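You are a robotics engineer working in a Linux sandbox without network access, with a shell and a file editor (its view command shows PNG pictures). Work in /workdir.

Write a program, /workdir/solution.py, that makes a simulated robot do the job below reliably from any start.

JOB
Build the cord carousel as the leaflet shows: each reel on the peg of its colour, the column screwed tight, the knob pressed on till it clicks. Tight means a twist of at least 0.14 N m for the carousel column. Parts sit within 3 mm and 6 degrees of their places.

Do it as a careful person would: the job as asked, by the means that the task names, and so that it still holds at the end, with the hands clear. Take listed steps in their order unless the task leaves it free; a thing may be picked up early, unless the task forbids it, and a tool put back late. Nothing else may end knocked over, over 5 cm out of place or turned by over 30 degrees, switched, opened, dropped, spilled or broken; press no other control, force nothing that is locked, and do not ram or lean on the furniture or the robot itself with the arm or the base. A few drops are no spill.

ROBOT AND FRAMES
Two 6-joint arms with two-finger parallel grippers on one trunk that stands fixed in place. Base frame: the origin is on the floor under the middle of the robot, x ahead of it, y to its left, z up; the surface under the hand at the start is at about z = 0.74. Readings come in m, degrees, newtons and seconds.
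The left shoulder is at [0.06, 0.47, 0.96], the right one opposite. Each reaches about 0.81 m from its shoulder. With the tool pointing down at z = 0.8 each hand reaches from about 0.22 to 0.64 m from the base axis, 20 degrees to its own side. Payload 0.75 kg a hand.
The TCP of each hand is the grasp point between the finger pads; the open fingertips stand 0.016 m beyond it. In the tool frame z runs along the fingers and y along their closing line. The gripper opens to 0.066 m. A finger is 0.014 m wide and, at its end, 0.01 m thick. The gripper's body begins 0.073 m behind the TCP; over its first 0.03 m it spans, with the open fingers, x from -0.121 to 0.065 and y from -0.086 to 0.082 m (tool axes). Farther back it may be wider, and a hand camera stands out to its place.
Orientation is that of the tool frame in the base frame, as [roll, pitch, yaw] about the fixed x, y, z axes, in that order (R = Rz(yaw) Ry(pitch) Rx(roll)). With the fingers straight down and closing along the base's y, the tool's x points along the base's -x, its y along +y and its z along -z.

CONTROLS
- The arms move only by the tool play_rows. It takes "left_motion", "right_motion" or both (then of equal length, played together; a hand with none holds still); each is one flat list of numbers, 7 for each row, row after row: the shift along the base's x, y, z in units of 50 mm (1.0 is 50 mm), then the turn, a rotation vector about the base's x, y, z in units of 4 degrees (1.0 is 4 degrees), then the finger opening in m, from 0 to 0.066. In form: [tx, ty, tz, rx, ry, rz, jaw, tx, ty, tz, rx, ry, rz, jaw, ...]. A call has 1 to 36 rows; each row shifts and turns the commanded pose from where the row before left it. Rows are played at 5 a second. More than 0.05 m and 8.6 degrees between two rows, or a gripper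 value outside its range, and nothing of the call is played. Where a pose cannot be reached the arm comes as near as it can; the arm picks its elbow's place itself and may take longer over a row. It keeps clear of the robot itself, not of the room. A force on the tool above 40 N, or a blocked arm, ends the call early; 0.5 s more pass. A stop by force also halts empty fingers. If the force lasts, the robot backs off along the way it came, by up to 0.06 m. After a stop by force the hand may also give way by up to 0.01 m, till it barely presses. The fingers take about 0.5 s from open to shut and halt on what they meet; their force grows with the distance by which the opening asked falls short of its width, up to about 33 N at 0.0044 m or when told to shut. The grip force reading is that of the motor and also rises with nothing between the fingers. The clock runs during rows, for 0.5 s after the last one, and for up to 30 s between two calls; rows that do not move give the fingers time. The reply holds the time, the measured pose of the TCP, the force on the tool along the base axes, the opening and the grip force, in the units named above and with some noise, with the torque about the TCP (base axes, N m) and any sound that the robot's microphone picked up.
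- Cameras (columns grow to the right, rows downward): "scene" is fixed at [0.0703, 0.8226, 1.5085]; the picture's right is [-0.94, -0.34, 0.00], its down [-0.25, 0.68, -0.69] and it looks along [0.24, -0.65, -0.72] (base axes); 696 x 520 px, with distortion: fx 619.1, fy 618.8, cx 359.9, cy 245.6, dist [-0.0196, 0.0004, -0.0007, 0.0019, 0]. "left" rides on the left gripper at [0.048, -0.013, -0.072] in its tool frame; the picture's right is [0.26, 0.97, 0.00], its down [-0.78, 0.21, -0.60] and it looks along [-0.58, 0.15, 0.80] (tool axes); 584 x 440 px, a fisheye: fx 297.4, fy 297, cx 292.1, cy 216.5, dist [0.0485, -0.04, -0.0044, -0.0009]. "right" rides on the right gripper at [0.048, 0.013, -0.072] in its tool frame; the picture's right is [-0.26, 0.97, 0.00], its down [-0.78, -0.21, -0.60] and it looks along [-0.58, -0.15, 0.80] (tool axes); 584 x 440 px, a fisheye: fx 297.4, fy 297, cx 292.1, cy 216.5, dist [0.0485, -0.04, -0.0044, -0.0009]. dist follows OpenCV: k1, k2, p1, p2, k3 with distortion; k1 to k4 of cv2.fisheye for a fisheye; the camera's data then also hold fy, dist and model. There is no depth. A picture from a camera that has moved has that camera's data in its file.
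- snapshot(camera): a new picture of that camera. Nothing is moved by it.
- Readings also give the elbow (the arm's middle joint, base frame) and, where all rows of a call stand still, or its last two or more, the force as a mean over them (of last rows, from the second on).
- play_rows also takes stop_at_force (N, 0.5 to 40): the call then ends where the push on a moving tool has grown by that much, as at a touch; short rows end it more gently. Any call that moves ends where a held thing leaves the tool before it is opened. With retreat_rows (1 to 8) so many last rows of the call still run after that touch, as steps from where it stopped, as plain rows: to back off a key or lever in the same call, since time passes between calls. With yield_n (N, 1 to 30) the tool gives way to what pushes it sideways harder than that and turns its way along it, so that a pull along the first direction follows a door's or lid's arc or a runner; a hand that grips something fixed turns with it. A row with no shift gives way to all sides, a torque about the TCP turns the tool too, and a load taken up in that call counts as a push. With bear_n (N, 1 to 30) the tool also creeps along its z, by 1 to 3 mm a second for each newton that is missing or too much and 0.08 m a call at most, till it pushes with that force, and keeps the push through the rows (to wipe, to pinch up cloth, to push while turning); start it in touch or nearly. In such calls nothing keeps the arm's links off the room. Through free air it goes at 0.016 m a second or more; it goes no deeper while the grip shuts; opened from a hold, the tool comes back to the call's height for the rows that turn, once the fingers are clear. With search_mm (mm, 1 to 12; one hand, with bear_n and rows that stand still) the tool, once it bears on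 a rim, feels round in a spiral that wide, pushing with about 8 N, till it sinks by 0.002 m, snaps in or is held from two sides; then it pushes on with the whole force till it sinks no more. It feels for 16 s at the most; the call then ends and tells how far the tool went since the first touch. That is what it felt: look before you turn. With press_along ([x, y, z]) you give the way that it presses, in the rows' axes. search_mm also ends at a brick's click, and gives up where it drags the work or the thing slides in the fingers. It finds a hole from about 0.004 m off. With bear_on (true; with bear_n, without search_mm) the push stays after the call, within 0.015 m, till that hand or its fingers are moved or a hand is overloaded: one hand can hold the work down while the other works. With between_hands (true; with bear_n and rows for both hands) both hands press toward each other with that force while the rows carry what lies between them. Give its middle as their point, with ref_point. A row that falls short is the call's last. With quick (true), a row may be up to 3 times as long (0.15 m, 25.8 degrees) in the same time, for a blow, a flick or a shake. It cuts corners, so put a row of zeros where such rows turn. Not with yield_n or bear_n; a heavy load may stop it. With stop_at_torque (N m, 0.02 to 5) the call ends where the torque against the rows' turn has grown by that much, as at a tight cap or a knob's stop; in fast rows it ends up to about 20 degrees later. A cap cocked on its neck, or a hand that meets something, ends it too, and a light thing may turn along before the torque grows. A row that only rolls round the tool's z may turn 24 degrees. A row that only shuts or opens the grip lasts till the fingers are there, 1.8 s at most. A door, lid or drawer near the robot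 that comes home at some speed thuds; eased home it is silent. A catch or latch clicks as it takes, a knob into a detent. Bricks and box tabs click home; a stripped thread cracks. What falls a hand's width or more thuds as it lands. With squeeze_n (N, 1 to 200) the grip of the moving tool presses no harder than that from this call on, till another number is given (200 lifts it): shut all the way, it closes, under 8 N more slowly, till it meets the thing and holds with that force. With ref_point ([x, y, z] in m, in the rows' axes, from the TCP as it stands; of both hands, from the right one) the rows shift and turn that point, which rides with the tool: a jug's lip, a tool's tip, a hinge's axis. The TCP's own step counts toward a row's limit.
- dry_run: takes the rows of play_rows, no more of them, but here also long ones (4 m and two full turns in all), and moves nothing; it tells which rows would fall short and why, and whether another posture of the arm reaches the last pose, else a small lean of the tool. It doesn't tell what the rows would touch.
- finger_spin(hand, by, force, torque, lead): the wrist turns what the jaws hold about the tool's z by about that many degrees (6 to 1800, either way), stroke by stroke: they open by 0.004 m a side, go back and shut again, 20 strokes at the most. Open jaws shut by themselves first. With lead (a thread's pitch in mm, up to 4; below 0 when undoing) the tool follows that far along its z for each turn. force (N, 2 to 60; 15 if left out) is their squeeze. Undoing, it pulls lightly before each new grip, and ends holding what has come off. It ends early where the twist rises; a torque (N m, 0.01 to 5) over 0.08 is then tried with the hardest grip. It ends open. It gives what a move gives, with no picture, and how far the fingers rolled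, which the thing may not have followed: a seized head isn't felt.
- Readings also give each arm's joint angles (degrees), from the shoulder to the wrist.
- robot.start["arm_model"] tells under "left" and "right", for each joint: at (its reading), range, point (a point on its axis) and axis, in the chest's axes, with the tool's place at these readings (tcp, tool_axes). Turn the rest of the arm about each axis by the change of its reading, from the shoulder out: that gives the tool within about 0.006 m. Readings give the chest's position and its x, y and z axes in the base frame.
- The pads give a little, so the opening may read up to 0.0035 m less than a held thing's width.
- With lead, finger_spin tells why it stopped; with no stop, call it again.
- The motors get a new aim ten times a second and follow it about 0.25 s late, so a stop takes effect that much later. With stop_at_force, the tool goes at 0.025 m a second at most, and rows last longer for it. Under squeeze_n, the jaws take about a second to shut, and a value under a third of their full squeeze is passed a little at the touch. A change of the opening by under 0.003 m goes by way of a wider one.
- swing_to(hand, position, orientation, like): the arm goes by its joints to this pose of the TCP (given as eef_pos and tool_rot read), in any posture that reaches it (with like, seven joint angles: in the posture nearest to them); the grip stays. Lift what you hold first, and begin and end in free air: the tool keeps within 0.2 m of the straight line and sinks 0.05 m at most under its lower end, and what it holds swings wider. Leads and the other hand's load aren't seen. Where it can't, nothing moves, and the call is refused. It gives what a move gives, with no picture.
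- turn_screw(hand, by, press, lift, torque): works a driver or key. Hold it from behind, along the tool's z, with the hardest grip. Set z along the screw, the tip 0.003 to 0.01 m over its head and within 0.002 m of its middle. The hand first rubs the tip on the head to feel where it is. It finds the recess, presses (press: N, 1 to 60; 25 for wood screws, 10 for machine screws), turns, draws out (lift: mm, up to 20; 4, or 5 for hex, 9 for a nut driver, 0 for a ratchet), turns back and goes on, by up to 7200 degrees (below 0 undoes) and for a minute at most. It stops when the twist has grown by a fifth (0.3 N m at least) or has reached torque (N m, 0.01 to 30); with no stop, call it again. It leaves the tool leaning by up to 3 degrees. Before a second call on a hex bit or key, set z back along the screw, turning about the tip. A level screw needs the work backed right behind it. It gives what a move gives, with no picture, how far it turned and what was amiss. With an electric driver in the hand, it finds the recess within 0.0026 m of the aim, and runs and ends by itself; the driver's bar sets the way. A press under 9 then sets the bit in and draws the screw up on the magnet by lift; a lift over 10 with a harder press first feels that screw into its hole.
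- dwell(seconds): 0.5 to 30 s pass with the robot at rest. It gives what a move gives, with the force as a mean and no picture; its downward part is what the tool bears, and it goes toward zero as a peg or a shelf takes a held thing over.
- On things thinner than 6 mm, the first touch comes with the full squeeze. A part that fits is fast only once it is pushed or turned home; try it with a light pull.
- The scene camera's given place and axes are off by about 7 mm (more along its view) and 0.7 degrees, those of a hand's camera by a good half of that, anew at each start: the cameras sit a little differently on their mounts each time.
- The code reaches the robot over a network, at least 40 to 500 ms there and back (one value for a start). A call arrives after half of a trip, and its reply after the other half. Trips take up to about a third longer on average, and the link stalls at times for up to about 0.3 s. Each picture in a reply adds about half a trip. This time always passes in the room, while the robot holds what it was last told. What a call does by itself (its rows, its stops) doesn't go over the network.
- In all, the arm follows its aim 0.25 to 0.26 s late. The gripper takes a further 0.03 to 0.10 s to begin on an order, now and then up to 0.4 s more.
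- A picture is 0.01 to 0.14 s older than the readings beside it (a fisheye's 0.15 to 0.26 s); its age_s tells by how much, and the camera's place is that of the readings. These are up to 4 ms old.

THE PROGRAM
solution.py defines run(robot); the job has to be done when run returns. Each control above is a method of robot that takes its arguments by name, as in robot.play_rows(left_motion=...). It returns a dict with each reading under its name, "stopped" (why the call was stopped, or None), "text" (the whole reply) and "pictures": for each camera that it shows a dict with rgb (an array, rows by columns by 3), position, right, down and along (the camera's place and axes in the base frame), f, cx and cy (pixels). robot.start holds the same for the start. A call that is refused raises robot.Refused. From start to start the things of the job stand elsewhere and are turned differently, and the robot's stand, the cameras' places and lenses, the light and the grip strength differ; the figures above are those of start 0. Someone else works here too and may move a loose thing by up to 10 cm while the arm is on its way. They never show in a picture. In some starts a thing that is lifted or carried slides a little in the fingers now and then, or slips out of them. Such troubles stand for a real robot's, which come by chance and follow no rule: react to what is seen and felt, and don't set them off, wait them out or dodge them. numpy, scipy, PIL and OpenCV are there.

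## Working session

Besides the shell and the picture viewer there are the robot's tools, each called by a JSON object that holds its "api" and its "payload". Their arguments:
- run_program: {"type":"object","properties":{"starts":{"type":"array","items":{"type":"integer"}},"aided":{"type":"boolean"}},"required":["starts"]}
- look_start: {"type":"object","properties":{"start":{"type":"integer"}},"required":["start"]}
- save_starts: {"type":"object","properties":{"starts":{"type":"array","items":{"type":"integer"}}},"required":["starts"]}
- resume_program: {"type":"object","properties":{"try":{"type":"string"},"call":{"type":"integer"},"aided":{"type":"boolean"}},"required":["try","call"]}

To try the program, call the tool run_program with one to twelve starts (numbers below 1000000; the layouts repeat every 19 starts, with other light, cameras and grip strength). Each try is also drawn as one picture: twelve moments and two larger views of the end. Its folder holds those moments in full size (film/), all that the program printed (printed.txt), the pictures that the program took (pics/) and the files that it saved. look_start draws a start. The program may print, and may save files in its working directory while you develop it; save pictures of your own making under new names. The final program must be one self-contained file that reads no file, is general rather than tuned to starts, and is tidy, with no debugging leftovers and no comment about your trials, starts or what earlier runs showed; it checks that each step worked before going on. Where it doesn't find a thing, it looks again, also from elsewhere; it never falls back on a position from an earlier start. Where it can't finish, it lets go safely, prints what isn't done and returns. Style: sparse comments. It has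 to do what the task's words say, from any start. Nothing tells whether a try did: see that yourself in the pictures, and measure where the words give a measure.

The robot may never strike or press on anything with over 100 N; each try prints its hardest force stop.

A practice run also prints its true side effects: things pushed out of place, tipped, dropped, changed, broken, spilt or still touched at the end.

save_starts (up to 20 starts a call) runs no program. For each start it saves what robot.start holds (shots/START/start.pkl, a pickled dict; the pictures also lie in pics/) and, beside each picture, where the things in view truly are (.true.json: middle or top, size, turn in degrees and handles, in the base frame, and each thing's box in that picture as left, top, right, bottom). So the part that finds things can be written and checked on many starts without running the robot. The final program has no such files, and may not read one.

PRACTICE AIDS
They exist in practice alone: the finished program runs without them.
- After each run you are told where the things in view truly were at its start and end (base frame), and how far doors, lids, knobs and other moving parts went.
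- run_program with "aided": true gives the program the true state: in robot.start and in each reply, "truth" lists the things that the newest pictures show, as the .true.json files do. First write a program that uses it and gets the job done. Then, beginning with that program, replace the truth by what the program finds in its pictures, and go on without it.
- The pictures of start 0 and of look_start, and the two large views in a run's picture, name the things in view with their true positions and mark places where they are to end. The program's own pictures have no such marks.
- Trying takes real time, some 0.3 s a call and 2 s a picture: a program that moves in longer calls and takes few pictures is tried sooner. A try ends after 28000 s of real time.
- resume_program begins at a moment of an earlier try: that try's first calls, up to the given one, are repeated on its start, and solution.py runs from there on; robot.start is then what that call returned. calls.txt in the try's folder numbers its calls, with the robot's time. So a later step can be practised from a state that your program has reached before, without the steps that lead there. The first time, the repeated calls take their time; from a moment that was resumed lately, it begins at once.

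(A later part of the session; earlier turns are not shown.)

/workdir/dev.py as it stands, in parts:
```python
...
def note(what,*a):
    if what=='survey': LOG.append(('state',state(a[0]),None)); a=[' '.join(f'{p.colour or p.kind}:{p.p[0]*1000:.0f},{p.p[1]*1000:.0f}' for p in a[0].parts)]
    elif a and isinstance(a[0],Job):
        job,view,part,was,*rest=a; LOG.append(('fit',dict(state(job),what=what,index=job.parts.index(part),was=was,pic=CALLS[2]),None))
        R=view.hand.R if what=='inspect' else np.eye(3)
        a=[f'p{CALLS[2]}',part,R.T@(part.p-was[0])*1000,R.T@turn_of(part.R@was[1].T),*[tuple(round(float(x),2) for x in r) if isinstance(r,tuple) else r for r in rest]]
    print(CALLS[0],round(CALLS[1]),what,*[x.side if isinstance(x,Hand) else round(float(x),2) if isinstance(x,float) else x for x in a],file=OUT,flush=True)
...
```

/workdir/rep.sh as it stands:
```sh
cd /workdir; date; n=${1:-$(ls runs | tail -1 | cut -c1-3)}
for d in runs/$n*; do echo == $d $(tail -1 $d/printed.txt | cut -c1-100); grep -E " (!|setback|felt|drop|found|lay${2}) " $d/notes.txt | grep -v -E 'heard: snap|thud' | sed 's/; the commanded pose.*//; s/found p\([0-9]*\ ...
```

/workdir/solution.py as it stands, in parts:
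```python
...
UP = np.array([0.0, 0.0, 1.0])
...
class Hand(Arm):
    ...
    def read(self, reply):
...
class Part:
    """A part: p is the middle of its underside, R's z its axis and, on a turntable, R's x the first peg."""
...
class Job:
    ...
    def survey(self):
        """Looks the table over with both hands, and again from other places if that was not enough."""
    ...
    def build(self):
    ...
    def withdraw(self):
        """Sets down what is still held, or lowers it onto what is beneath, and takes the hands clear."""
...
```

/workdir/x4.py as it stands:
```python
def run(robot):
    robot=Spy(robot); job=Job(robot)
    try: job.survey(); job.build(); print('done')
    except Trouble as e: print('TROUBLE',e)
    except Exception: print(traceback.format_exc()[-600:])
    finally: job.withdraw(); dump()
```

{"api": "run_program", "payload": {"starts": [1,2,4,12], "aided": true}}

```text
start 1: the program ran to its end; ended at 1491 s after 679 calls; force stops 0; side effects: none; picture: runs/019_start1/film.png
truly, at the start (base frame, m): carousel foot middle [0.424, 0.082, 0.775], turned -89.0 degrees; thrust ring middle [0.297, 0.001, 0.745], turned 82.0 degrees; large turntable middle [0.545, 0.31, 0.757], turned -70.0 degrees; satin cord reel middle [0.273, -0.202, 0.763], turned 155.0 degrees; satin cord reel middle [0.326, 0.234, 0.763], turned -39.0 degrees; satin cord reel middle [0.327, 0.443, 0.763], turned -60.0 degrees; satin cord reel middle [0.427, -0.286, 0.763], turned -40.0 degrees; satin cord reel middle [0.395, 0.32, 0.763], turned 70.0 degrees; small turntable middle [0.573, -0.182, 0.757], turned -94.0 degrees; satin cord reel middle [0.408, -0.183, 0.763], turned 172.0 degrees; satin cord reel middle [0.439, 0.485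, 0.763], turned -18.0 degrees; satin cord reel middle [0.34, -0.09, 0.763], turned 140.0 degrees; satin cord reel middle [0.304, 0.358, 0.763], turned 30.0 degrees; satin cord reel middle [0.314, -0.301, 0.763], turned -61.0 degrees; carousel column middle [0.615, -0.012, 0.787], turned -134.0 degrees; carousel knob middle [0.633, 0.145, 0.761], turned 4.0 degrees
truly, at the end (base frame, m): carousel foot middle [0.423, 0.082, 0.775], turned -89.0 degrees; large turntable middle [0.423, 0.082, 0.789], turned -99.0 degrees; satin cord reel middle [0.361, 0.091, 0.803], turned -52.0 degrees; satin cord reel middle [0.479, 0.111, 0.803], turned 15.0 degrees; small turntable middle [0.423, 0.082, 0.87], turned -30.0 degrees; satin cord reel middle [0.391, 0.027, 0.884], turned -169.0 degrees; satin cord reel middle [0.466, 0.035, 0.884], turned -68.0 degrees; satin cord reel middle [0.48, 0.107, 0.884], turned 161.0 degrees; satin cord reel middle [0.417, 0.144, 0.884], turned 13.0 degrees; satin cord reel middle [0.362, 0.095, 0.884], turned 39.0 degrees; carousel column middle [0.423, 0.082, 0.844], turned -141.0 degrees; carousel knob middle [0.424, 0.053, 0.885], turned 120.0 degrees
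TROUBLE there is no way to move the knob

start 2: the program ran to its end; ended at 622 s after 237 calls; force stops 0; side effects: none; picture: runs/019_start2/film.png
truly, at the start (base frame, m): carousel foot middle [0.299, -0.031, 0.775], turned 1.0 degrees; thrust ring middle [0.359, 0.099, 0.745], turned 107.0 degrees; large turntable middle [0.557, 0.267, 0.757], turned -81.0 degrees; satin cord reel middle [0.283, -0.346, 0.763], turned 102.0 degrees; satin cord reel middle [0.241, 0.31, 0.763], turned -103.0 degrees; satin cord reel middle [0.363, 0.432, 0.763], turned -12.0 degrees; satin cord reel middle [0.266, -0.173, 0.763], turned -8.0 degrees; satin cord reel middle [0.441, 0.04, 0.763], turned 5.0 degrees; small turntable middle [0.442, -0.309, 0.757], turned 161.0 degrees; satin cord reel middle [0.423, -0.046, 0.763], turned -93.0 degrees; satin cord reel middle [0.379, 0.283, 0.763], turned -39.0 degrees; satin cord reel middle [0.586, -0.037, 0.763], turned -87.0 degrees; satin cord reel middle [0.388, 0.185, 0.763], turned -68.0 degrees; satin cord reel middle [0.273, -0.263, 0.763], turned 68.0 degrees; carousel column middle [0.519, -0.134, 0.787], turned -49.0 degrees; carousel knob middle [0.556, 0.069, 0.761], turned 124.0 degrees
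truly, at the end (base frame, m): carousel foot middle [0.299, -0.031, 0.775], turned 1.0 degrees; large turntable middle [0.299, -0.031, 0.789], turned -62.0 degrees; satin cord reel middle [0.243, -0.061, 0.803], turned 106.0 degrees; satin cord reel middle [0.309, -0.092, 0.803], turned -42.0 degrees; satin cord reel middle [0.36, -0.039, 0.803], turned -101.0 degrees; satin cord reel middle [0.208, -0.143, 0.764], turned -134.0 degrees; satin cord reel middle [0.449, 0.044, 0.763], turned -4.0 degrees; small turntable middle [0.442, -0.309, 0.757], turned 161.0 degrees; satin cord reel middle [0.424, -0.05, 0.763], turned -94.0 degrees; satin cord reel middle [0.379, 0.283, 0.763], turned -39.0 degrees; satin cord reel middle [0.586, -0.037, 0.763], turned -87.0 degrees; satin cord reel middle [0.388, 0.185, 0.763], turned -68.0 degrees; satin cord reel middle [0.273, -0.263, 0.763], turned 68.0 degrees; carousel column middle [0.519, -0.134, 0.787], turned -49.0 degrees; carousel knob middle [0.556, 0.069, 0.761], turned 124.0 degrees
TROUBLE there is no way to move the pink reel

start 4: the program ran to its end; ended at 1342 s after 644 calls; force stops 0; side effects: none; picture: runs/019_start4/film.png
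truly, at the start (base frame, m): carousel foot middle [0.362, 0.034, 0.775], turned -89.0 degrees; thrust ring middle [0.495, 0.132, 0.745], turned 168.0 degrees; large turntable middle [0.485, 0.27, 0.757], turned -94.0 degrees; satin cord reel middle [0.271, -0.141, 0.763], turned 82.0 degrees; satin cord reel middle [0.265, 0.484, 0.763], turned -25.0 degrees; satin cord reel middle [0.269, 0.379, 0.763], turned -24.0 degrees; satin cord reel middle [0.441, -0.339, 0.763], turned -59.0 degrees; satin cord reel middle [0.343, 0.225, 0.763], turned 89.0 degrees; small turntable middle [0.503, -0.171, 0.757], turned -12.0 degrees; satin cord reel middle [0.247, 0.192, 0.763], turned 5.0 degrees; satin cord reel middle [0.467, 0.422, 0.763], turned 155.0 degrees; satin cord reel middle [0.347, -0.219, 0.763], turned -4.0 degrees; satin cord reel middle [0.261, 0.267, 0.763], turned 19.0 degrees; satin cord reel middle [0.343, -0.323, 0.763], turned 38.0 degrees; carousel column middle [0.241, 0.113, 0.787], turned 148.0 degrees; carousel knob middle [0.576, 0.082, 0.761], turned -44.0 degrees
truly, at the end (base frame, m): carousel foot middle [0.361, 0.034, 0.775], turned -90.0 degrees; large turntable middle [0.361, 0.034, 0.789], turned -130.0 degrees; satin cord reel middle [0.313, 0.075, 0.803], turned -166.0 degrees; satin cord reel middle [0.307, 0.0, 0.803], turned -94.0 degrees; satin cord reel middle [0.376, -0.027, 0.803], turned -95.0 degrees; satin cord reel middle [0.424, 0.029, 0.803], turned -1.0 degrees; small turntable middle [0.361, 0.034, 0.87], turned 22.0 degrees; satin cord reel middle [0.384, -0.024, 0.884], turned 55.0 degrees; satin cord reel middle [0.423, 0.038, 0.884], turned 114.0 degrees; satin cord reel middle [0.376, 0.094, 0.884],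 turned 37.0 degrees; satin cord reel middle [0.308, 0.067, 0.884], turned 42.0 degrees; satin cord reel middle [0.313, -0.007, 0.884], turned 121.0 degrees; carousel knob middle [0.361, 0.034, 0.899], turned -63.0 degrees
done

start 12: the program ran to its end; ended at 781 s after 422 calls; force stops 0; side effects: none; picture: runs/019_start12/film.png
truly, at the start (base frame, m): carousel foot middle [0.396, 0.136, 0.775], turned -97.0 degrees; thrust ring middle [0.533, 0.073, 0.745], turned -52.0 degrees; large turntable middle [0.548, 0.369, 0.757], turned -1.0 degrees; satin cord reel middle [0.24, 0.197, 0.763], turned 118.0 degrees; satin cord reel middle [0.26, 0.288, 0.763], turned -62.0 degrees; satin cord reel middle [0.264, 0.467, 0.763], turned -168.0 degrees; satin cord reel middle [0.514, -0.226, 0.763], turned -33.0 degrees; satin cord reel middle [0.399, 0.543, 0.763], turned -109.0 degrees; small turntable middle [0.414, -0.075, 0.757], turned -96.0 degrees; satin cord reel middle [0.371, 0.326, 0.763], turned 56.0 degrees; satin cord reel middle [0.366, 0.455, 0.763], turned -65.0 degrees; satin cord reel middle [0.37, -0.279, 0.763], turned -128.0 degrees; satin cord reel middle [0.261, 0.385, 0.763], turned 27.0 degrees; satin cord reel middle [0.253, -0.001, 0.763], turned 139.0 degrees; carousel column middle [0.613, 0.151, 0.787], turned 25.0 degrees; carousel knob middle [0.543, 0.201, 0.761], turned -106.0 degrees
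truly, at the end (base frame, m): carousel foot middle [0.396, 0.136, 0.775], turned -97.0 degrees; large turntable middle [0.396, 0.136, 0.789], turned -34.0 degrees; satin cord reel middle [0.394, 0.199, 0.803], turned 44.0 degrees; satin cord reel middle [0.336, 0.154, 0.803], turned 155.0 degrees; small turntable middle [0.396, 0.136, 0.87], turned -81.0 degrees; satin cord reel middle [0.273, 0.169, 0.763], turned 30.0 degrees; satin cord reel middle [0.366, 0.455, 0.763], turned -65.0 degrees; satin cord reel middle [0.37, -0.279, 0.763], turned -128.0 degrees; satin cord reel middle [0.261, 0.385, 0.763], turned 27.0 degrees; satin cord reel middle [0.253, -0.001, 0.763], turned 139.0 degrees; carousel column middle [0.396, 0.136, 0.844], turned -4.0 degrees; carousel knob middle [0.543, 0.201, 0.761], turned -106.0 degrees
TROUBLE there is no way to move the green reel
```

```bash
cd /workdir; bash rep.sh
```

```text
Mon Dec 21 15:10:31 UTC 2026
== runs/019_start1 TROUBLE there is no way to move the knob
103 216 drop red reel 2
105 220 red reel SLIP
117 261 found p43 red reel [ 82.7 -28.9  22.3] 89.11 True
117 261 lay red reel right [ 318. -178.  740.] 40
179 410 drop orange reel 7
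181 416 orange reel SLIP
187 427 found p65 orange reel [-15.9  36.6  -0. ] 0.0 False
218 479 drop yellow reel 8
220 486 yellow reel SLIP
226 498 found p77 yellow reel [-27.2  35.9  -0. ] 0.0 False
256 552 drop pink reel 14
258 558 pink reel SLIP
270 597 found p92 pink reel [-32.5  49.5  24.9] 90.85 True
270 597 lay pink reel left [462. 254. 740.] 40
326 729 drop white reel 4
328 734 white reel SLIP
334 744 found p114 white reel [-0.6 25.9 -0. ] 0.0 False
364 806 drop column 13
366 813 column SLIP
378 856 found p129 column [14.6  6.9 15.1] 59.99 True
509 1144 ! play_rows stopped in row 6 (left hand): the torque grew by the amount asked
664 1425 drop knob 23
666 1435 knob SLIP
678 1473 found p192 knob [-27.8 -50.8  10.6] 57.76 True
520 1158 twists [ 0.  31.1 33.1 42. ]
== runs/019_start12 TROUBLE there is no way to move the green reel
96 186 drop red reel 14
98 193 red reel SLIP
104 204 found p40 red reel [-19.8 -42.7 -40. ] 0.0 False
229 415 drop column 7
231 420 column SLIP
237 432 found p81 column [46.9 20.3 -0. ] 0.0 False
357 660 ! play_rows stopped in row 3 (left hand): the torque grew by the amount asked
413 745 drop green reel 17
415 753 green reel SLIP
421 764 found p108 green reel [ -53.    17.5 -121. ] 0.0 False
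376 685 twists [ 0.  39.2 49.2]
== runs/019_start2 TROUBLE there is no way to move the pink reel
56 142 drop ring 7
58 148 ring SLIP
64 160 found p28 ring [ 22.1  41.7 -12.7] 0.0 False
94 226 drop large turntable 19
96 234 large turntable SLIP
108 289 found p44 large turntable [-29.4  -8.5  40.2] 24.92 True
222 550 drop pink reel 4
224 556 pink reel SLIP
236 598 found p82 pink reel [-84.1  19.   23.2] 87.46 True
== runs/019_start4 done
96 192 drop red reel 13
98 199 red reel SLIP
146 392 found p61 red reel [ -60.4 -209.6  -18.9] 88.61 True
206 521 drop yellow reel 10
208 527 yellow reel SLIP
214 537 found p84 yellow reel [-15.   37.4  -0. ] 0.0 False
287 661 drop column 14
289 668 column SLIP
295 678 found p108 column [14.4 25.6 -0. ] 0.0 False
462 1012 drop green reel 12
464 1020 green reel SLIP
470 1032 found p134 green reel [-51.1  55.1  -0. ] 0.0 False
499 1083 drop teal reel 2
501 1087 teal reel SLIP
507 1097 found p146 teal reel [60.4 -7.3 -0. ] 0.0 False
537 1145 drop blue reel 14
539 1154 blue reel SLIP
545 1167 found p158 blue reel [ 16.4 -64.2  -0. ] 0.0 False
618 1292 drop knob 9
620 1299 knob SLIP
624 1306 found p181 knob [34.6 23.  -0. ] 0.0 False
429 944 twists [ 0.  22.9 21.  20.  26.2 29.  40. ]
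```

```bash
cd /workdir; cat > src/g_run.py <<'E'


def run(robot):
    job = Job(robot)
    try:
        job.survey()
        job.build()
        print("The carousel is built: reels on their pegs, column tight, knob clicked.")
    except (Trouble, Setback, robot.Refused) as trouble:
        left = ("tightening the column" if kind == "screw" else str(Part(kind, UP, colour=colour)) for kind, colour in job.steps)
        print(f"Stopped because {trouble}. Not done: {', '.join(left)}.")
    finally:
        job.withdraw()
E
cat > build.py <<'E'
import glob,re
s=''.join(open(f).read() for f in sorted(glob.glob('/workdir/src/*.py')))
s=re.sub(r' *finally:\n *note\(.*\n','',s)
s=re.sub(r'(?m)^ *note\(.*\n','',s)
assert 'note(' not in s
compile(s,'s','exec'); open('/workdir/solution.py','w').write(s); print(s.count('\n'),'lines')
E
cat src/*.py dev.py x4.py > solution.py
```

```text
(no output)
```

{"api": "run_program", "payload": {"starts": [100,101,102,103,104,105,106,107,108,109], "aided": true}}

```text
start 100: the program ran to its end; ended at 1179 s after 523 calls; force stops 0; side effects: none; picture: runs/020_start100/film.png
truly, at the start (base frame, m): carousel foot middle [0.41, 0.1, 0.775], turned -90.0 degrees; thrust ring middle [0.293, 0.086, 0.745], turned -61.0 degrees; large turntable middle [0.576, 0.35, 0.757], turned 173.0 degrees; satin cord reel middle [0.351, -0.087, 0.763], turned -162.0 degrees; satin cord reel middle [0.275, 0.16, 0.763], turned -143.0 degrees; satin cord reel middle [0.303, 0.456, 0.763], turned 142.0 degrees; satin cord reel middle [0.438, -0.292, 0.763], turned -131.0 degrees; satin cord reel middle [0.421, 0.251, 0.763], turned -71.0 degrees; small turntable middle [0.585, -0.127, 0.757], turned 8.0 degrees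; satin cord reel middle [0.287, -0.012, 0.763], turned 105.0 degrees; satin cord reel middle [0.401, 0.361, 0.763], turned -41.0 degrees; satin cord reel middle [0.413, -0.168, 0.763], turned 13.0 degrees; satin cord reel middle [0.309, 0.37, 0.763], turned 31.0 degrees; satin cord reel middle [0.311, -0.17, 0.763], turned -138.0 degrees; carousel column middle [0.547, 0.029, 0.787], turned -101.0 degrees; carousel knob middle [0.641, 0.088, 0.761], turned 44.0 degrees
truly, at the end (base frame, m): large turntable middle [0.41, 0.1, 0.789], turned 136.0 degrees; satin cord reel middle [0.348, 0.09, 0.803], turned 91.0 degrees; satin cord reel middle [0.401, 0.038, 0.803], turned -105.0 degrees; small turntable middle [0.41, 0.1, 0.87], turned 13.0 degrees; satin cord reel middle [0.423, 0.039, 0.884], turned 158.0 degrees; satin cord reel middle [0.472, 0.094, 0.884], turned -27.0 degrees; satin cord reel middle [0.434, 0.158, 0.884], turned 98.0 degrees; satin cord reel middle [0.362, 0.141, 0.884], turned 20.0 degrees; satin cord reel middle [0.355, 0.068, 0.884], turned -91.0 degrees; carousel knob middle [0.41, 0.1, 0.899], turned 8.0 degrees
done

start 101: the program ran to its end; ended at 236 s after 124 calls; force stops 26, the hardest at 61 N; side effects: none; picture: runs/020_start101/film.png
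truly, at the start (base frame, m): carousel foot middle [0.41, 0.05, 0.775], turned -90.0 degrees; thrust ring middle [0.636, 0.139, 0.745], turned 32.0 degrees; large turntable middle [0.569, 0.371, 0.757], turned -174.0 degrees; satin cord reel middle [0.391, -0.111, 0.763], turned -145.0 degrees; satin cord reel middle [0.403, 0.221, 0.763], turned -127.0 degrees; satin cord reel middle [0.289, 0.342, 0.763], turned 19.0 degrees; satin cord reel middle [0.379, -0.264, 0.763], turned 39.0 degrees; satin cord reel middle [0.263, 0.01, 0.763], turned -153.0 degrees; small turntable middle [0.571, -0.193, 0.757], turned -51.0 degrees; satin cord reel middle [0.312, 0.185, 0.763], turned 28.0 degrees; satin cord reel middle [0.402, 0.379, 0.763], turned -19.0 degrees; satin cord reel middle [0.261, -0.259, 0.763], turned 51.0 degrees; satin cord reel middle [0.303, 0.439, 0.763], turned -59.0 degrees; satin cord reel middle [0.37, -0.363, 0.763], turned 95.0 degrees; carousel column middle [0.547, 0.041, 0.787], turned -153.0 degrees; carousel knob middle [0.491, 0.202, 0.761], turned -138.0 degrees
truly, at the end (base frame, m): carousel foot middle [0.281, 0.132, 0.775], turned -89.0 degrees; thrust ring middle [0.281, 0.132, 0.767], turned -50.0 degrees; large turntable middle [0.569, 0.371, 0.757], turned -174.0 degrees; satin cord reel middle [0.391, -0.111, 0.763], turned -145.0 degrees; satin cord reel middle [0.403, 0.221, 0.763], turned -127.0 degrees; satin cord reel middle [0.289, 0.342, 0.763], turned 19.0 degrees; satin cord reel middle [0.379, -0.264, 0.763], turned 39.0 degrees; satin cord reel middle [0.263, 0.01, 0.763], turned -153.0 degrees; small turntable middle [0.571, -0.193, 0.757], turned -51.0 degrees; satin cord reel middle [0.284, 0.238, 0.763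], turned -9.0 degrees; satin cord reel middle [0.402, 0.379, 0.763], turned -19.0 degrees; satin cord reel middle [0.261, -0.259, 0.763], turned 51.0 degrees; satin cord reel middle [0.303, 0.439, 0.763], turned -59.0 degrees; satin cord reel middle [0.37, -0.363, 0.763], turned 95.0 degrees; carousel column middle [0.547, 0.041, 0.787], turned -153.0 degrees; carousel knob middle [0.491, 0.202, 0.761], turned -138.0 degrees
TROUBLE too many setbacks

start 102: the program ran to its end; ended at 985 s after 512 calls; force stops 0; side effects: none; picture: runs/020_start102/film.png
truly, at the start (base frame, m): carousel foot middle [0.409, 0.158, 0.775], turned -93.0 degrees; thrust ring middle [0.588, 0.034, 0.745], turned -164.0 degrees; large turntable middle [0.532, 0.38, 0.757], turned -12.0 degrees; satin cord reel middle [0.343, -0.245, 0.763], turned 61.0 degrees; satin cord reel middle [0.262, 0.253, 0.763], turned -8.0 degrees; satin cord reel middle [0.433, 0.57, 0.763], turned -132.0 degrees; satin cord reel middle [0.327, -0.108, 0.763], turned 59.0 degrees; satin cord reel middle [0.341, 0.297, 0.763], turned 53.0 degrees; small turntable middle [0.54, -0.179, 0.757], turned 97.0 degrees; satin cord reel middle [0.374, 0.012, 0.763], turned -86.0 degrees; satin cord reel middle [0.342, 0.526, 0.763], turned -146.0 degrees; satin cord reel middle [0.276, -0.017, 0.763], turned 130.0 degrees; satin cord reel middle [0.259, 0.41, 0.763], turned 166.0 degrees; satin cord reel middle [0.236, 0.072, 0.763], turned -147.0 degrees; carousel column middle [0.525, -0.011, 0.787], turned 76.0 degrees; carousel knob middle [0.618, 0.099, 0.761], turned -151.0 degrees
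truly, at the end (base frame, m): carousel foot middle [0.409, 0.158, 0.775], turned -93.0 degrees; large turntable middle [0.409, 0.158, 0.789], turned -40.0 degrees; satin cord reel middle [0.369, 0.109, 0.803], turned 55.0 degrees; satin cord reel middle [0.47, 0.172, 0.803], turned 155.0 degrees; satin cord reel middle [0.414, 0.221, 0.803], turned 89.0 degrees; satin cord reel middle [0.351, 0.181, 0.803], turned -8.0 degrees; small turntable middle [0.409, 0.158, 0.87], turned -172.0 degrees; satin cord reel middle [0.4, 0.22, 0.884], turned -19.0 degrees; satin cord reel middle [0.347, 0.168, 0.884], turned 122.0 degrees; satin cord reel middle [0.38, 0.102, 0.884], turned 147.0 degrees; satin cord reel middle [0.453, 0.114, 0.884], turned 143.0 degrees; satin cord reel middle [0.465, 0.186, 0.884], turned -163.0 degrees; carousel knob middle [0.409, 0.158, 0.899], turned -163.0 degrees
done

start 103: the program ran to its end; ended at 928 s after 492 calls; force stops 0; side effects: none; picture: runs/020_start103/film.png
truly, at the start (base frame, m): carousel foot middle [0.36, 0.052, 0.775], turned -88.0 degrees; thrust ring middle [0.541, 0.107, 0.745], turned -114.0 degrees; large turntable middle [0.52, 0.264, 0.757], turned 84.0 degrees; satin cord reel middle [0.243, -0.169, 0.763], turned -147.0 degrees; satin cord reel middle [0.233, 0.131, 0.763], turned -170.0 degrees; satin cord reel middle [0.236, 0.376, 0.763], turned -167.0 degrees; satin cord reel middle [0.248, -0.265, 0.763], turned -9.0 degrees; satin cord reel middle [0.351, 0.259, 0.763], turned 68.0 degrees; small turntable middle [0.536, -0.217, 0.757], turned -80.0 degrees; satin cord reel middle [0.302, -0.075, 0.763], turned -85.0 degrees; satin cord reel middle [0.329,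 0.44, 0.763], turned -69.0 degrees; satin cord reel middle [0.374, -0.152, 0.763], turned 11.0 degrees; satin cord reel middle [0.266, 0.234, 0.763], turned 46.0 degrees; satin cord reel middle [0.363, -0.363, 0.763], turned -98.0 degrees; carousel column middle [0.62, 0.002, 0.787], turned 85.0 degrees; carousel knob middle [0.559, 0.039, 0.761], turned -8.0 degrees
truly, at the end (base frame, m): carousel foot middle [0.36, 0.052, 0.775], turned -88.0 degrees; large turntable middle [0.36, 0.053, 0.789], turned 52.0 degrees; satin cord reel middle [0.412, 0.088, 0.803], turned -176.0 degrees; satin cord reel middle [0.342, 0.113, 0.803], turned 170.0 degrees; satin cord reel middle [0.296, 0.055, 0.803], turned 20.0 degrees; small turntable middle [0.36, 0.052, 0.87], turned -45.0 degrees; satin cord reel middle [0.315, 0.008, 0.884], turned -69.0 degrees; satin cord reel middle [0.388, -0.003, 0.884], turned -59.0 degrees; satin cord reel middle [0.421, 0.061, 0.884], turned 58.0 degrees; satin cord reel middle [0.37, 0.114, 0.884], turned 25.0 degrees; satin cord reel middle [0.304, 0.081, 0.884], turned -4.0 degrees; carousel knob middle [0.36, 0.052, 0.899], turned -22.0 degrees
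done

start 104: the program ran to its end; ended at 1220 s after 584 calls; force stops 0; side effects: none; picture: runs/020_start104/film.png
truly, at the start (base frame, m): carousel foot middle [0.46, 0.05, 0.775], turned -90.0 degrees; thrust ring middle [0.331, 0.041, 0.745], turned -164.0 degrees; large turntable middle [0.627, 0.254, 0.757], turned 8.0 degrees; satin cord reel middle [0.431, -0.375, 0.763], turned -92.0 degrees; satin cord reel middle [0.322, 0.238, 0.763], turned -41.0 degrees; satin cord reel middle [0.408, 0.321, 0.763], turned -156.0 degrees; satin cord reel middle [0.358, -0.177, 0.763], turned 148.0 degrees; satin cord reel middle [0.45, 0.216, 0.763], turned 71.0 degrees; small turntable middle [0.619, -0.294, 0.757], turned -151.0 degrees; satin cord reel middle [0.358, -0.094, 0.763], turned -32.0 degrees; satin cord reel middle [0.519, 0.458, 0.763], turned 99.0 degrees; satin cord reel middle [0.451, -0.101, 0.763], turned -29.0 degrees; satin cord reel middle [0.387, 0.415, 0.763], turned -51.0 degrees; satin cord reel middle [0.36, -0.294, 0.763], turned -67.0 degrees; carousel column middle [0.59, -0.059, 0.787], turned 94.0 degrees; carousel knob middle [0.616, 0.062, 0.761], turned 128.0 degrees
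truly, at the end (base frame, m): carousel foot middle [0.46, 0.05, 0.775], turned -90.0 degrees; large turntable middle [0.46, 0.05, 0.789], turned -9.0 degrees; satin cord reel middle [0.45, -0.011, 0.803], turned -61.0 degrees; satin cord reel middle [0.516, 0.022, 0.803], turned -116.0 degrees; satin cord reel middle [0.432, 0.106, 0.803], turned 116.0 degrees; satin cord reel middle [0.398, 0.041, 0.803], turned 41.0 degrees; small turntable middle [0.46, 0.05, 0.87], turned -113.0 degrees; satin cord reel middle [0.403, 0.075, 0.884], turned 11.0 degrees; satin cord reel middle [0.419, 0.003, 0.884], turned 52.0 degrees; satin cord reel middle [0.492, -0.004, 0.884], turned -46.0 degrees; satin cord reel middle [0.521, 0.064, 0.884], turned -128.0 degrees; satin cord reel middle [0.467, 0.113, 0.884], turned -108.0 degrees; carousel knob middle [0.46, 0.05, 0.899], turned 82.0 degrees
done

start 105: the program ran to its end; ended at 1092 s after 547 calls; force stops 0; side effects: none; picture: runs/020_start105/film.png
truly, at the start (base frame, m): carousel foot middle [0.36, 0.05, 0.775], turned -90.0 degrees; thrust ring middle [0.489, -0.027, 0.745], turned -8.0 degrees; large turntable middle [0.475, 0.348, 0.757], turned 89.0 degrees; satin cord reel middle [0.334, -0.342, 0.763], turned 71.0 degrees; satin cord reel middle [0.341, 0.181, 0.763], turned 172.0 degrees; satin cord reel middle [0.276, 0.427, 0.763], turned -88.0 degrees; satin cord reel middle [0.239, -0.367, 0.763], turned -140.0 degrees; satin cord reel middle [0.235, 0.137, 0.763], turned -72.0 degrees; small turntable middle [0.526, -0.173, 0.757], turned 89.0 degrees; satin cord reel middle [0.564, 0.069, 0.763], turned 3.0 degrees; satin cord reel middle [0.446, 0.183, 0.763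], turned 20.0 degrees; satin cord reel middle [0.355, -0.183, 0.763], turned -22.0 degrees; satin cord reel middle [0.305, 0.266, 0.763], turned 38.0 degrees; satin cord reel middle [0.259, -0.201, 0.763], turned -28.0 degrees; carousel column middle [0.489, 0.092, 0.787], turned 133.0 degrees; carousel knob middle [0.275, -0.082, 0.761], turned -76.0 degrees
truly, at the end (base frame, m): carousel foot middle [0.36, 0.05, 0.775], turned -90.0 degrees; large turntable middle [0.36, 0.05, 0.789], turned 51.0 degrees; satin cord reel middle [0.409, 0.011, 0.803], turned 152.0 degrees; satin cord reel middle [0.343, 0.11, 0.803], turned -129.0 degrees; satin cord reel middle [0.297, 0.053, 0.803], turned 149.0 degrees; small turntable middle [0.36, 0.05, 0.87], turned 123.0 degrees; satin cord reel middle [0.412, 0.084, 0.884], turned -5.0 degrees; satin cord reel middle [0.343, 0.11, 0.884], turned -42.0 degrees; satin cord reel middle [0.298, 0.053, 0.884], turned 1.0 degrees; satin cord reel middle [0.338, -0.009, 0.884], turned 19.0 degrees; carousel column middle [0.36, 0.05, 0.844], turned -132.0 degrees; carousel knob middle [0.36, 0.05, 0.899], turned -110.0 degrees
done

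start 106: the program ran to its end; ended at 1104 s after 510 calls; force stops 0; side effects: none; picture: runs/020_start106/film.png
truly, at the start (base frame, m): carousel foot middle [0.352, 0.158, 0.775], turned -89.0 degrees; thrust ring middle [0.477, 0.188, 0.745], turned 167.0 degrees; large turntable middle [0.585, 0.427, 0.757], turned 10.0 degrees; satin cord reel middle [0.267, -0.144, 0.763], turned -98.0 degrees; satin cord reel middle [0.604, 0.113, 0.763], turned 45.0 degrees; satin cord reel middle [0.285, 0.544, 0.763], turned -137.0 degrees; satin cord reel middle [0.359, -0.155, 0.763], turned 11.0 degrees; satin cord reel middle [0.369, 0.419, 0.763], turned 79.0 degrees; small turntable middle [0.511, -0.156, 0.757], turned 177.0 degrees; satin cord reel middle [0.259, -0.006, 0.763], turned -94.0 degrees; satin cord reel middle [0.383, 0.299, 0.763], turned -161.0 degrees; satin cord reel middle [0.436, 0.012, 0.763], turned 18.0 degrees; satin cord reel middle [0.293, 0.294, 0.763], turned 25.0 degrees; satin cord reel middle [0.3, -0.239, 0.763], turned 15.0 degrees; carousel column middle [0.52, 0.05, 0.787], turned 6.0 degrees; carousel knob middle [0.341, 0.003, 0.761], turned 73.0 degrees
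truly, at the end (base frame, m): carousel foot middle [0.352, 0.158, 0.775], turned -90.0 degrees; large turntable middle [0.352, 0.158, 0.789], turned -28.0 degrees; satin cord reel middle [0.322, 0.104, 0.803], turned -136.0 degrees; satin cord reel middle [0.408, 0.185, 0.803], turned 156.0 degrees; satin cord reel middle [0.344, 0.22, 0.803], turned 0.0 degrees; satin cord reel middle [0.291, 0.17, 0.803], turned 11.0 degrees; small turntable middle [0.351, 0.159, 0.87], turned 155.0 degrees; satin cord reel middle [0.378, 0.216, 0.884], turned -69.0 degrees; satin cord reel middle [0.305, 0.201, 0.884], turned 139.0 degrees; satin cord reel middle [0.297, 0.129, 0.884], turned 20.0 degrees; satin cord reel middle [0.363, 0.097, 0.884], turned -100.0 degrees; satin cord reel middle [0.413, 0.151, 0.884], turned 97.0 degrees; carousel knob middle [0.352, 0.158, 0.899], turned 133.0 degrees
done

start 107: the program ran to its end; ended at 919 s after 496 calls; force stops 0; side effects: none; picture: runs/020_start107/film.png
truly, at the start (base frame, m): carousel foot middle [0.396, 0.136, 0.775], turned -97.0 degrees; thrust ring middle [0.533, 0.073, 0.745], turned -52.0 degrees; large turntable middle [0.548, 0.369, 0.757], turned -1.0 degrees; satin cord reel middle [0.24, 0.197, 0.763], turned 118.0 degrees; satin cord reel middle [0.26, 0.288, 0.763], turned -62.0 degrees; satin cord reel middle [0.264, 0.467, 0.763], turned -168.0 degrees; satin cord reel middle [0.514, -0.226, 0.763], turned -33.0 degrees; satin cord reel middle [0.4, 0.543, 0.763], turned -109.0 degrees; small turntable middle [0.414, -0.075, 0.757], turned -96.0 degrees; satin cord reel middle [0.371, 0.326, 0.763], turned 56.0 degrees; satin cord reel middle [0.366, 0.455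, 0.763], turned -65.0 degrees; satin cord reel middle [0.37, -0.279, 0.763], turned -128.0 degrees; satin cord reel middle [0.261, 0.385, 0.763], turned 27.0 degrees; satin cord reel middle [0.253, -0.001, 0.763], turned 139.0 degrees; carousel column middle [0.613, 0.151, 0.787], turned 25.0 degrees; carousel knob middle [0.543, 0.2, 0.761], turned -106.0 degrees
truly, at the end (base frame, m): carousel foot middle [0.396, 0.136, 0.775], turned -97.0 degrees; large turntable middle [0.396, 0.136, 0.789], turned -34.0 degrees; satin cord reel middle [0.455, 0.157, 0.803], turned 131.0 degrees; satin cord reel middle [0.395, 0.198, 0.803], turned 91.0 degrees; satin cord reel middle [0.336, 0.154, 0.803], turned 155.0 degrees; small turntable middle [0.396, 0.136, 0.87], turned -82.0 degrees; satin cord reel middle [0.335, 0.128, 0.884], turned 29.0 degrees; satin cord reel middle [0.385, 0.075, 0.884], turned -113.0 degrees; satin cord reel middle [0.451, 0.107, 0.884], turned -68.0 degrees; satin cord reel middle [0.441, 0.18, 0.884], turned 13.0 degrees; satin cord reel middle [0.369, 0.193, 0.884], turned 129.0 degrees; carousel knob middle [0.396, 0.136, 0.899], turned -133.0 degrees
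done

start 108: the program ran to its end; ended at 962 s after 470 calls; force stops 0; side effects: none; picture: runs/020_start108/film.png
truly, at the start (base frame, m): carousel foot middle [0.378, -0.025, 0.775], turned -98.0 degrees; thrust ring middle [0.562, 0.032, 0.745], turned -63.0 degrees; large turntable middle [0.591, 0.21, 0.757], turned -5.0 degrees; satin cord reel middle [0.587, -0.099, 0.763], turned 67.0 degrees; satin cord reel middle [0.311, 0.168, 0.763], turned -35.0 degrees; satin cord reel middle [0.512, 0.39, 0.763], turned -17.0 degrees; satin cord reel middle [0.39, -0.398, 0.763], turned 16.0 degrees; satin cord reel middle [0.423, 0.205, 0.763], turned 10.0 degrees; small turntable middle [0.556, -0.349, 0.757], turned 176.0 degrees; satin cord reel middle [0.311, -0.165, 0.763], turned 36.0 degrees; satin cord reel middle [0.373, 0.306, 0.763], turned -36.0 degrees; satin cord reel middle [0.409, -0.286, 0.763], turned -10.0 degrees; satin cord reel middle [0.428, 0.433, 0.763], turned 43.0 degrees; satin cord reel middle [0.295, -0.344, 0.763], turned -131.0 degrees; carousel column middle [0.39, -0.152, 0.787], turned -175.0 degrees; carousel knob middle [0.412, 0.126, 0.761], turned 15.0 degrees
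truly, at the end (base frame, m): carousel foot middle [0.378, -0.025, 0.775], turned -98.0 degrees; large turntable middle [0.378, -0.025, 0.789], turned -36.0 degrees; satin cord reel middle [0.341, -0.077, 0.803], turned 88.0 degrees; satin cord reel middle [0.415, -0.076, 0.803], turned 20.0 degrees; satin cord reel middle [0.438, -0.006, 0.803], turned -60.0 degrees; satin cord reel middle [0.378, 0.037, 0.803], turned 57.0 degrees; satin cord reel middle [0.319, -0.006, 0.803], turned -39.0 degrees; small turntable middle [0.377, -0.025, 0.87], turned -143.0 degrees; satin cord reel middle [0.34, 0.025, 0.884], turned 70.0 degrees; satin cord reel middle [0.318, -0.046, 0.884], turned -71.0 degrees; satin cord reel middle [0.379, -0.088, 0.884], turned -14.0 degrees; satin cord reel middle [0.437, -0.043, 0.884], turned -53.0 degrees; satin cord reel middle [0.413, 0.026, 0.884], turned -44.0 degrees; carousel knob middle [0.378, -0.025, 0.899], turned 87.0 degrees
done

start 109: the program ran to its end; ended at 1217 s after 580 calls; force stops 0; side effects: none; picture: runs/020_start109/film.png
truly, at the start (base frame, m): carousel foot middle [0.46, 0.15, 0.775], turned -90.0 degrees; thrust ring middle [0.451, 0.427, 0.745], turned 49.0 degrees; large turntable middle [0.65, 0.421, 0.757], turned 91.0 degrees; satin cord reel middle [0.339, 0.069, 0.763], turned -178.0 degrees; satin cord reel middle [0.356, 0.316, 0.763], turned 79.0 degrees; satin cord reel middle [0.387, 0.516, 0.763], turned -171.0 degrees; satin cord reel middle [0.466, -0.256, 0.763], turned 155.0 degrees; satin cord reel middle [0.454, 0.322, 0.763], turned -171.0 degrees; small turntable middle [0.612, -0.069, 0.757], turned 95.0 degrees; satin cord reel middle [0.35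, -0.055, 0.763], turned -171.0 degrees; satin cord reel middle [0.47, 0.565, 0.763], turned -119.0 degrees; satin cord reel middle [0.462, -0.06, 0.763], turned 88.0 degrees; satin cord reel middle [0.364, 0.403, 0.763], turned -170.0 degrees; satin cord reel middle [0.452, -0.172, 0.763], turned 145.0 degrees; carousel column middle [0.6, 0.152, 0.787], turned -141.0 degrees; carousel knob middle [0.572, 0.245, 0.761], turned -6.0 degrees
truly, at the end (base frame, m): carousel foot middle [0.46, 0.15, 0.775], turned -90.0 degrees; large turntable middle [0.46, 0.15, 0.789], turned 59.0 degrees; satin cord reel middle [0.436, 0.208, 0.803], turned 145.0 degrees; satin cord reel middle [0.398, 0.145, 0.803], turned 154.0 degrees; small turntable middle [0.46, 0.15, 0.87], turned 134.0 degrees; satin cord reel middle [0.506, 0.193, 0.884], turned -142.0 degrees; satin cord reel middle [0.432, 0.207, 0.884], turned -170.0 degrees; satin cord reel middle [0.397, 0.142, 0.884], turned 163.0 degrees; satin cord reel middle [0.449, 0.089, 0.884], turned 157.0 degrees; satin cord reel middle [0.515, 0.121, 0.884], turned 174.0 degrees; carousel knob middle [0.46, 0.15, 0.899], turned 51.0 degrees
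done
```

```bash
cd /workdir; bash rep.sh
```

```text
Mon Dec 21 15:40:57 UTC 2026
== runs/020_start100 done
503 1146 felt left [10.8 -2.6 14. ]
518 1169 felt left [ 0.2 -0.1  1.3]
336 760 twists [ 0.  25.  35.1 49. ]
== runs/020_start101 TROUBLE too many setbacks
65 159 ! play_rows stopped in row 3 (left hand): it sank and bears again, or is held from two sides
66 160 felt left [-2.  -0.3  2.2]
69 163 ! play_rows stopped in row 3 (left hand): the force on the tool passed its limit at 40 N (the readings are from after the s
70 164 left arm was held up: stopped in row 3 (left hand): the force on the tool passed its limit at 40 N (the readings are from a
71 169 ! play_rows stopped in row 21 (left hand): the force on the tool passed its limit at 40 N (the readings are from after the 
72 170 left arm was held up: stopped in row 21 (left hand): the force on the tool passed its limit at 40 N (the readings are from 
73 172 ! play_rows stopped in row 3 (left hand): the force on the tool passed its limit at 46 N (the readings are from after the s
74 172 left arm was held up: stopped in row 3 (left hand): the force on the tool passed its limit at 46 N (the readings are from a
75 174 ! play_rows stopped in row 3 (left hand): the force on the tool passed its limit at 45 N (the readings are from after the s
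76 175 left arm was held up: stopped in row 3 (left hand): the force on the tool passed its limit at 45 N (the readings are from a
77 176 ! play_rows stopped in row 3 (left hand): the force on the tool passed its limit at 54 N (the readings are from after the s
78 177 left arm was held up: stopped in row 3 (left hand): the force on the tool passed its limit at 54 N (the readings are from a
79 178 ! play_rows stopped in row 3 (left hand): the force on the tool passed its limit at 57 N (the readings are from after the s
80 179 left arm was held up: stopped in row 3 (left hand): the force on the tool passed its limit at 57 N (the readings are from a
81 180 ! play_rows stopped in row 3 (left hand): the force on the tool passed its limit at 52 N (the readings are from after the s
82 181 left arm was held up: stopped in row 3 (left hand): the force on the tool passed its limit at 52 N (the readings are from a
83 182 ! play_rows stopped in row 3 (left hand): the force on the tool passed its limit at 61 N (the readings are from after the s
84 183 left arm was held up: stopped in row 3 (left hand): the force on the tool passed its limit at 61 N (the readings are from a
85 185 ! play_rows stopped in row 3 (left hand): the force on the tool passed its limit at 54 N (the readings are from after the s
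86 186 left arm was held up: stopped in row 3 (left hand): the force on the tool passed its limit at 54 N (the readings are from a
87 187 ! play_rows stopped in row 3 (left hand): the force on the tool passed its limit at 55 N (the readings are from after the s
88 188 left arm was held up: stopped in row 3 (left hand): the force on the tool passed its limit at 55 N (the readings are from a
89 189 ! play_rows stopped in row 3 (left hand): the force on the tool passed its limit at 53 N (the readings are from after the s
90 190 left arm was held up: stopped in row 3 (left hand): the force on the tool passed its limit at 53 N (the readings are from a
91 192 ! play_rows stopped in row 3 (left hand): the force on the tool passed its limit at 50 N (the readings are from after the s
92 192 left arm was held up: stopped in row 3 (left hand): the force on the tool passed its limit at 50 N (the readings are from a
93 194 ! play_rows stopped in row 3 (left hand): the force on the tool passed its limit at 51 N (the readings are from after the s
94 195 left arm was held up: stopped in row 3 (left hand): the force on the tool passed its limit at 51 N (the readings are from a
95 196 ! play_rows stopped in row 3 (left hand): the force on the tool passed its limit at 46 N (the readings are from after the s
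96 197 left arm was held up: stopped in row 3 (left hand): the force on the tool passed its limit at 46 N (the readings are from a
97 198 ! play_rows stopped in row 3 (left hand): the force on the tool passed its limit at 48 N (the readings are from after the s
98 199 left arm was held up: stopped in row 3 (left hand): the force on the tool passed its limit at 48 N (the readings are from a
99 201 ! play_rows stopped in row 3 (left hand): the force on the tool passed its limit at 51 N (the readings are from after the s
100 202 left arm was held up: stopped in row 3 (left hand): the force on the tool passed its limit at 51 N (the readings are from 
101 203 ! play_rows stopped in row 3 (left hand): the force on the tool passed its limit at 46 N (the readings are from after the 
102 204 left arm was held up: stopped in row 3 (left hand): the force on the tool passed its limit at 46 N (the readings are from 
103 205 ! play_rows stopped in row 3 (left hand): the force on the tool passed its limit at 50 N (the readings are from after the 
104 206 left arm was held up: stopped in row 3 (left hand): the force on the tool passed its limit at 50 N (the readings are from 
105 208 ! play_rows stopped in row 3 (left hand): the force on the tool passed its limit at 52 N (the readings are from after the 
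106 208 left arm was held up: stopped in row 3 (left hand): the force on the tool passed its limit at 52 N (the readings are from 
107 210 ! play_rows stopped in row 3 (left hand): the force on the tool passed its limit at 52 N (the readings are from after the 
108 211 left arm was held up: stopped in row 3 (left hand): the force on the tool passed its limit at 52 N (the readings are from 
109 212 ! play_rows stopped in row 3 (left hand): the force on the tool passed its limit at 50 N (the readings are from after the 
110 213 left arm was held up: stopped in row 3 (left hand): the force on the tool passed its limit at 50 N (the readings are from 
111 214 ! play_rows stopped in row 3 (left hand): the force on the tool passed its limit at 45 N (the readings are from after the 
112 215 left arm was held up: stopped in row 3 (left hand): the force on the tool passed its limit at 45 N (the readings are from 
113 217 ! play_rows stopped in row 3 (left hand): the force on the tool passed its limit at 50 N (the readings are from after the 
114 218 left arm was held up: stopped in row 3 (left hand): the force on the tool passed its limit at 50 N (the readings are from 
115 219 ! play_rows stopped in row 3 (left hand): the force on the tool passed its limit at 49 N (the readings are from after the 
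116 220 left arm was held up: stopped in row 3 (left hand): the force on the tool passed its limit at 49 N (the readings are from 
117 221 ! play_rows stopped in row 3 (left hand): the force on the tool passed its limit at 60 N (the readings are from after the 
118 222 left arm was held up: stopped in row 3 (left hand): the force on the tool passed its limit at 60 N (the readings are from 
119 223 ! play_rows stopped in row 3 (left hand): the force on the tool passed its limit at 50 N (the readings are from after the 
121 226 ! play_rows stopped in row 2 (left hand): the force on the tool changed by as much as was asked
== runs/020_start102 done
94 201 red reel GONE
100 214 found p38 red reel [ 31.1 -46.3  -0. ] 0.0 False
320 632 ! play_rows stopped in row 5 (left hand): the torque grew by the amount asked
353 694 ! swing_to stopped (right hand): the held thing left the tool
353 694 small turntable SLIP
359 707 found p88 small turntable [-0.9 -0.2 -0. ] 0.0 False
339 660 twists [ 0. 39. 41.]
== runs/020_start103 done
155 290 pink reel GONE
161 300 found p56 pink reel [ 33.  -58.7  -0. ] 0.0 False
487 919 felt left [ 1.1 -0.2  1.1]
331 629 twists [ 0.  17.4 17.  29.9 28.  25.  25.  31.  21.9 28.  30.1 34.  38.  38.1 54. ]
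== runs/020_start104 done
113 254 red reel GONE
119 266 found p43 red reel [10.8 53.8 -0. ] 0.0 False
382 807 ! play_rows stopped in row 4 (left hand): the torque grew by the amount asked
406 848 twists [ 0.  15.2 30.3 40.4]
== runs/020_start105 done
219 422 ! play_rows stopped in row 8 (left hand): the held thing left the tool
220 423 column SLIP
232 473 found p73 column [11.6  0.8 13.2] 84.75 True
378 789 twists [ 0.  24.9 33.  32.1 34.  28.  28.  52. ]
== runs/020_start106 done
216 466 ! play_rows stopped in row 3 (left hand): it sank and bears again, or is held from two sides
217 467 felt left [-1.  -0.2 -0.3]
327 712 ! play_rows stopped in row 3 (left hand): the torque grew by the amount asked
338 729 twists [ 0.  22.9 34.8 40.7]
== runs/020_start107 done
171 320 pink reel GONE
177 331 found p61 pink reel [ 22.7 -30.8  -0. ] 0.0 False
321 620 ! play_rows stopped in row 4 (left hand): the torque grew by the amount asked
491 910 felt left [0.2 0.2 1. ]
344 643 twists [ 0.  14.1 17.1 16.  20.  23.1 29.  30.  28.  27.  38.  29.  36.  39.  27.  48. ]
== runs/020_start108 done
305 636 ! play_rows stopped in row 6 (right hand): the torque grew by the amount asked
323 658 twists [ 0.  16.9 20.  27.9 29.  27.  28.  32.  29.  27.  46. ]
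== runs/020_start109 done
332 724 ! play_rows stopped in row 7 (left hand): the torque grew by the amount asked
408 887 ! play_rows stopped in row 3 (left hand): it sank and bears again, or is held from two sides
409 888 felt left [ 1.6 -0.7 21.5]
422 910 ! play_rows stopped in row 3 (left hand): it sank and bears again, or is held from two sides
423 911 felt left [ 1.1 -1.  22.6]
352 750 twists [ 0.  15.1 18.1 32.1 32.1 33.2 23.2 27.2 29.2 39.1 37.1 29.2 38.2 25.2 41.2]
```

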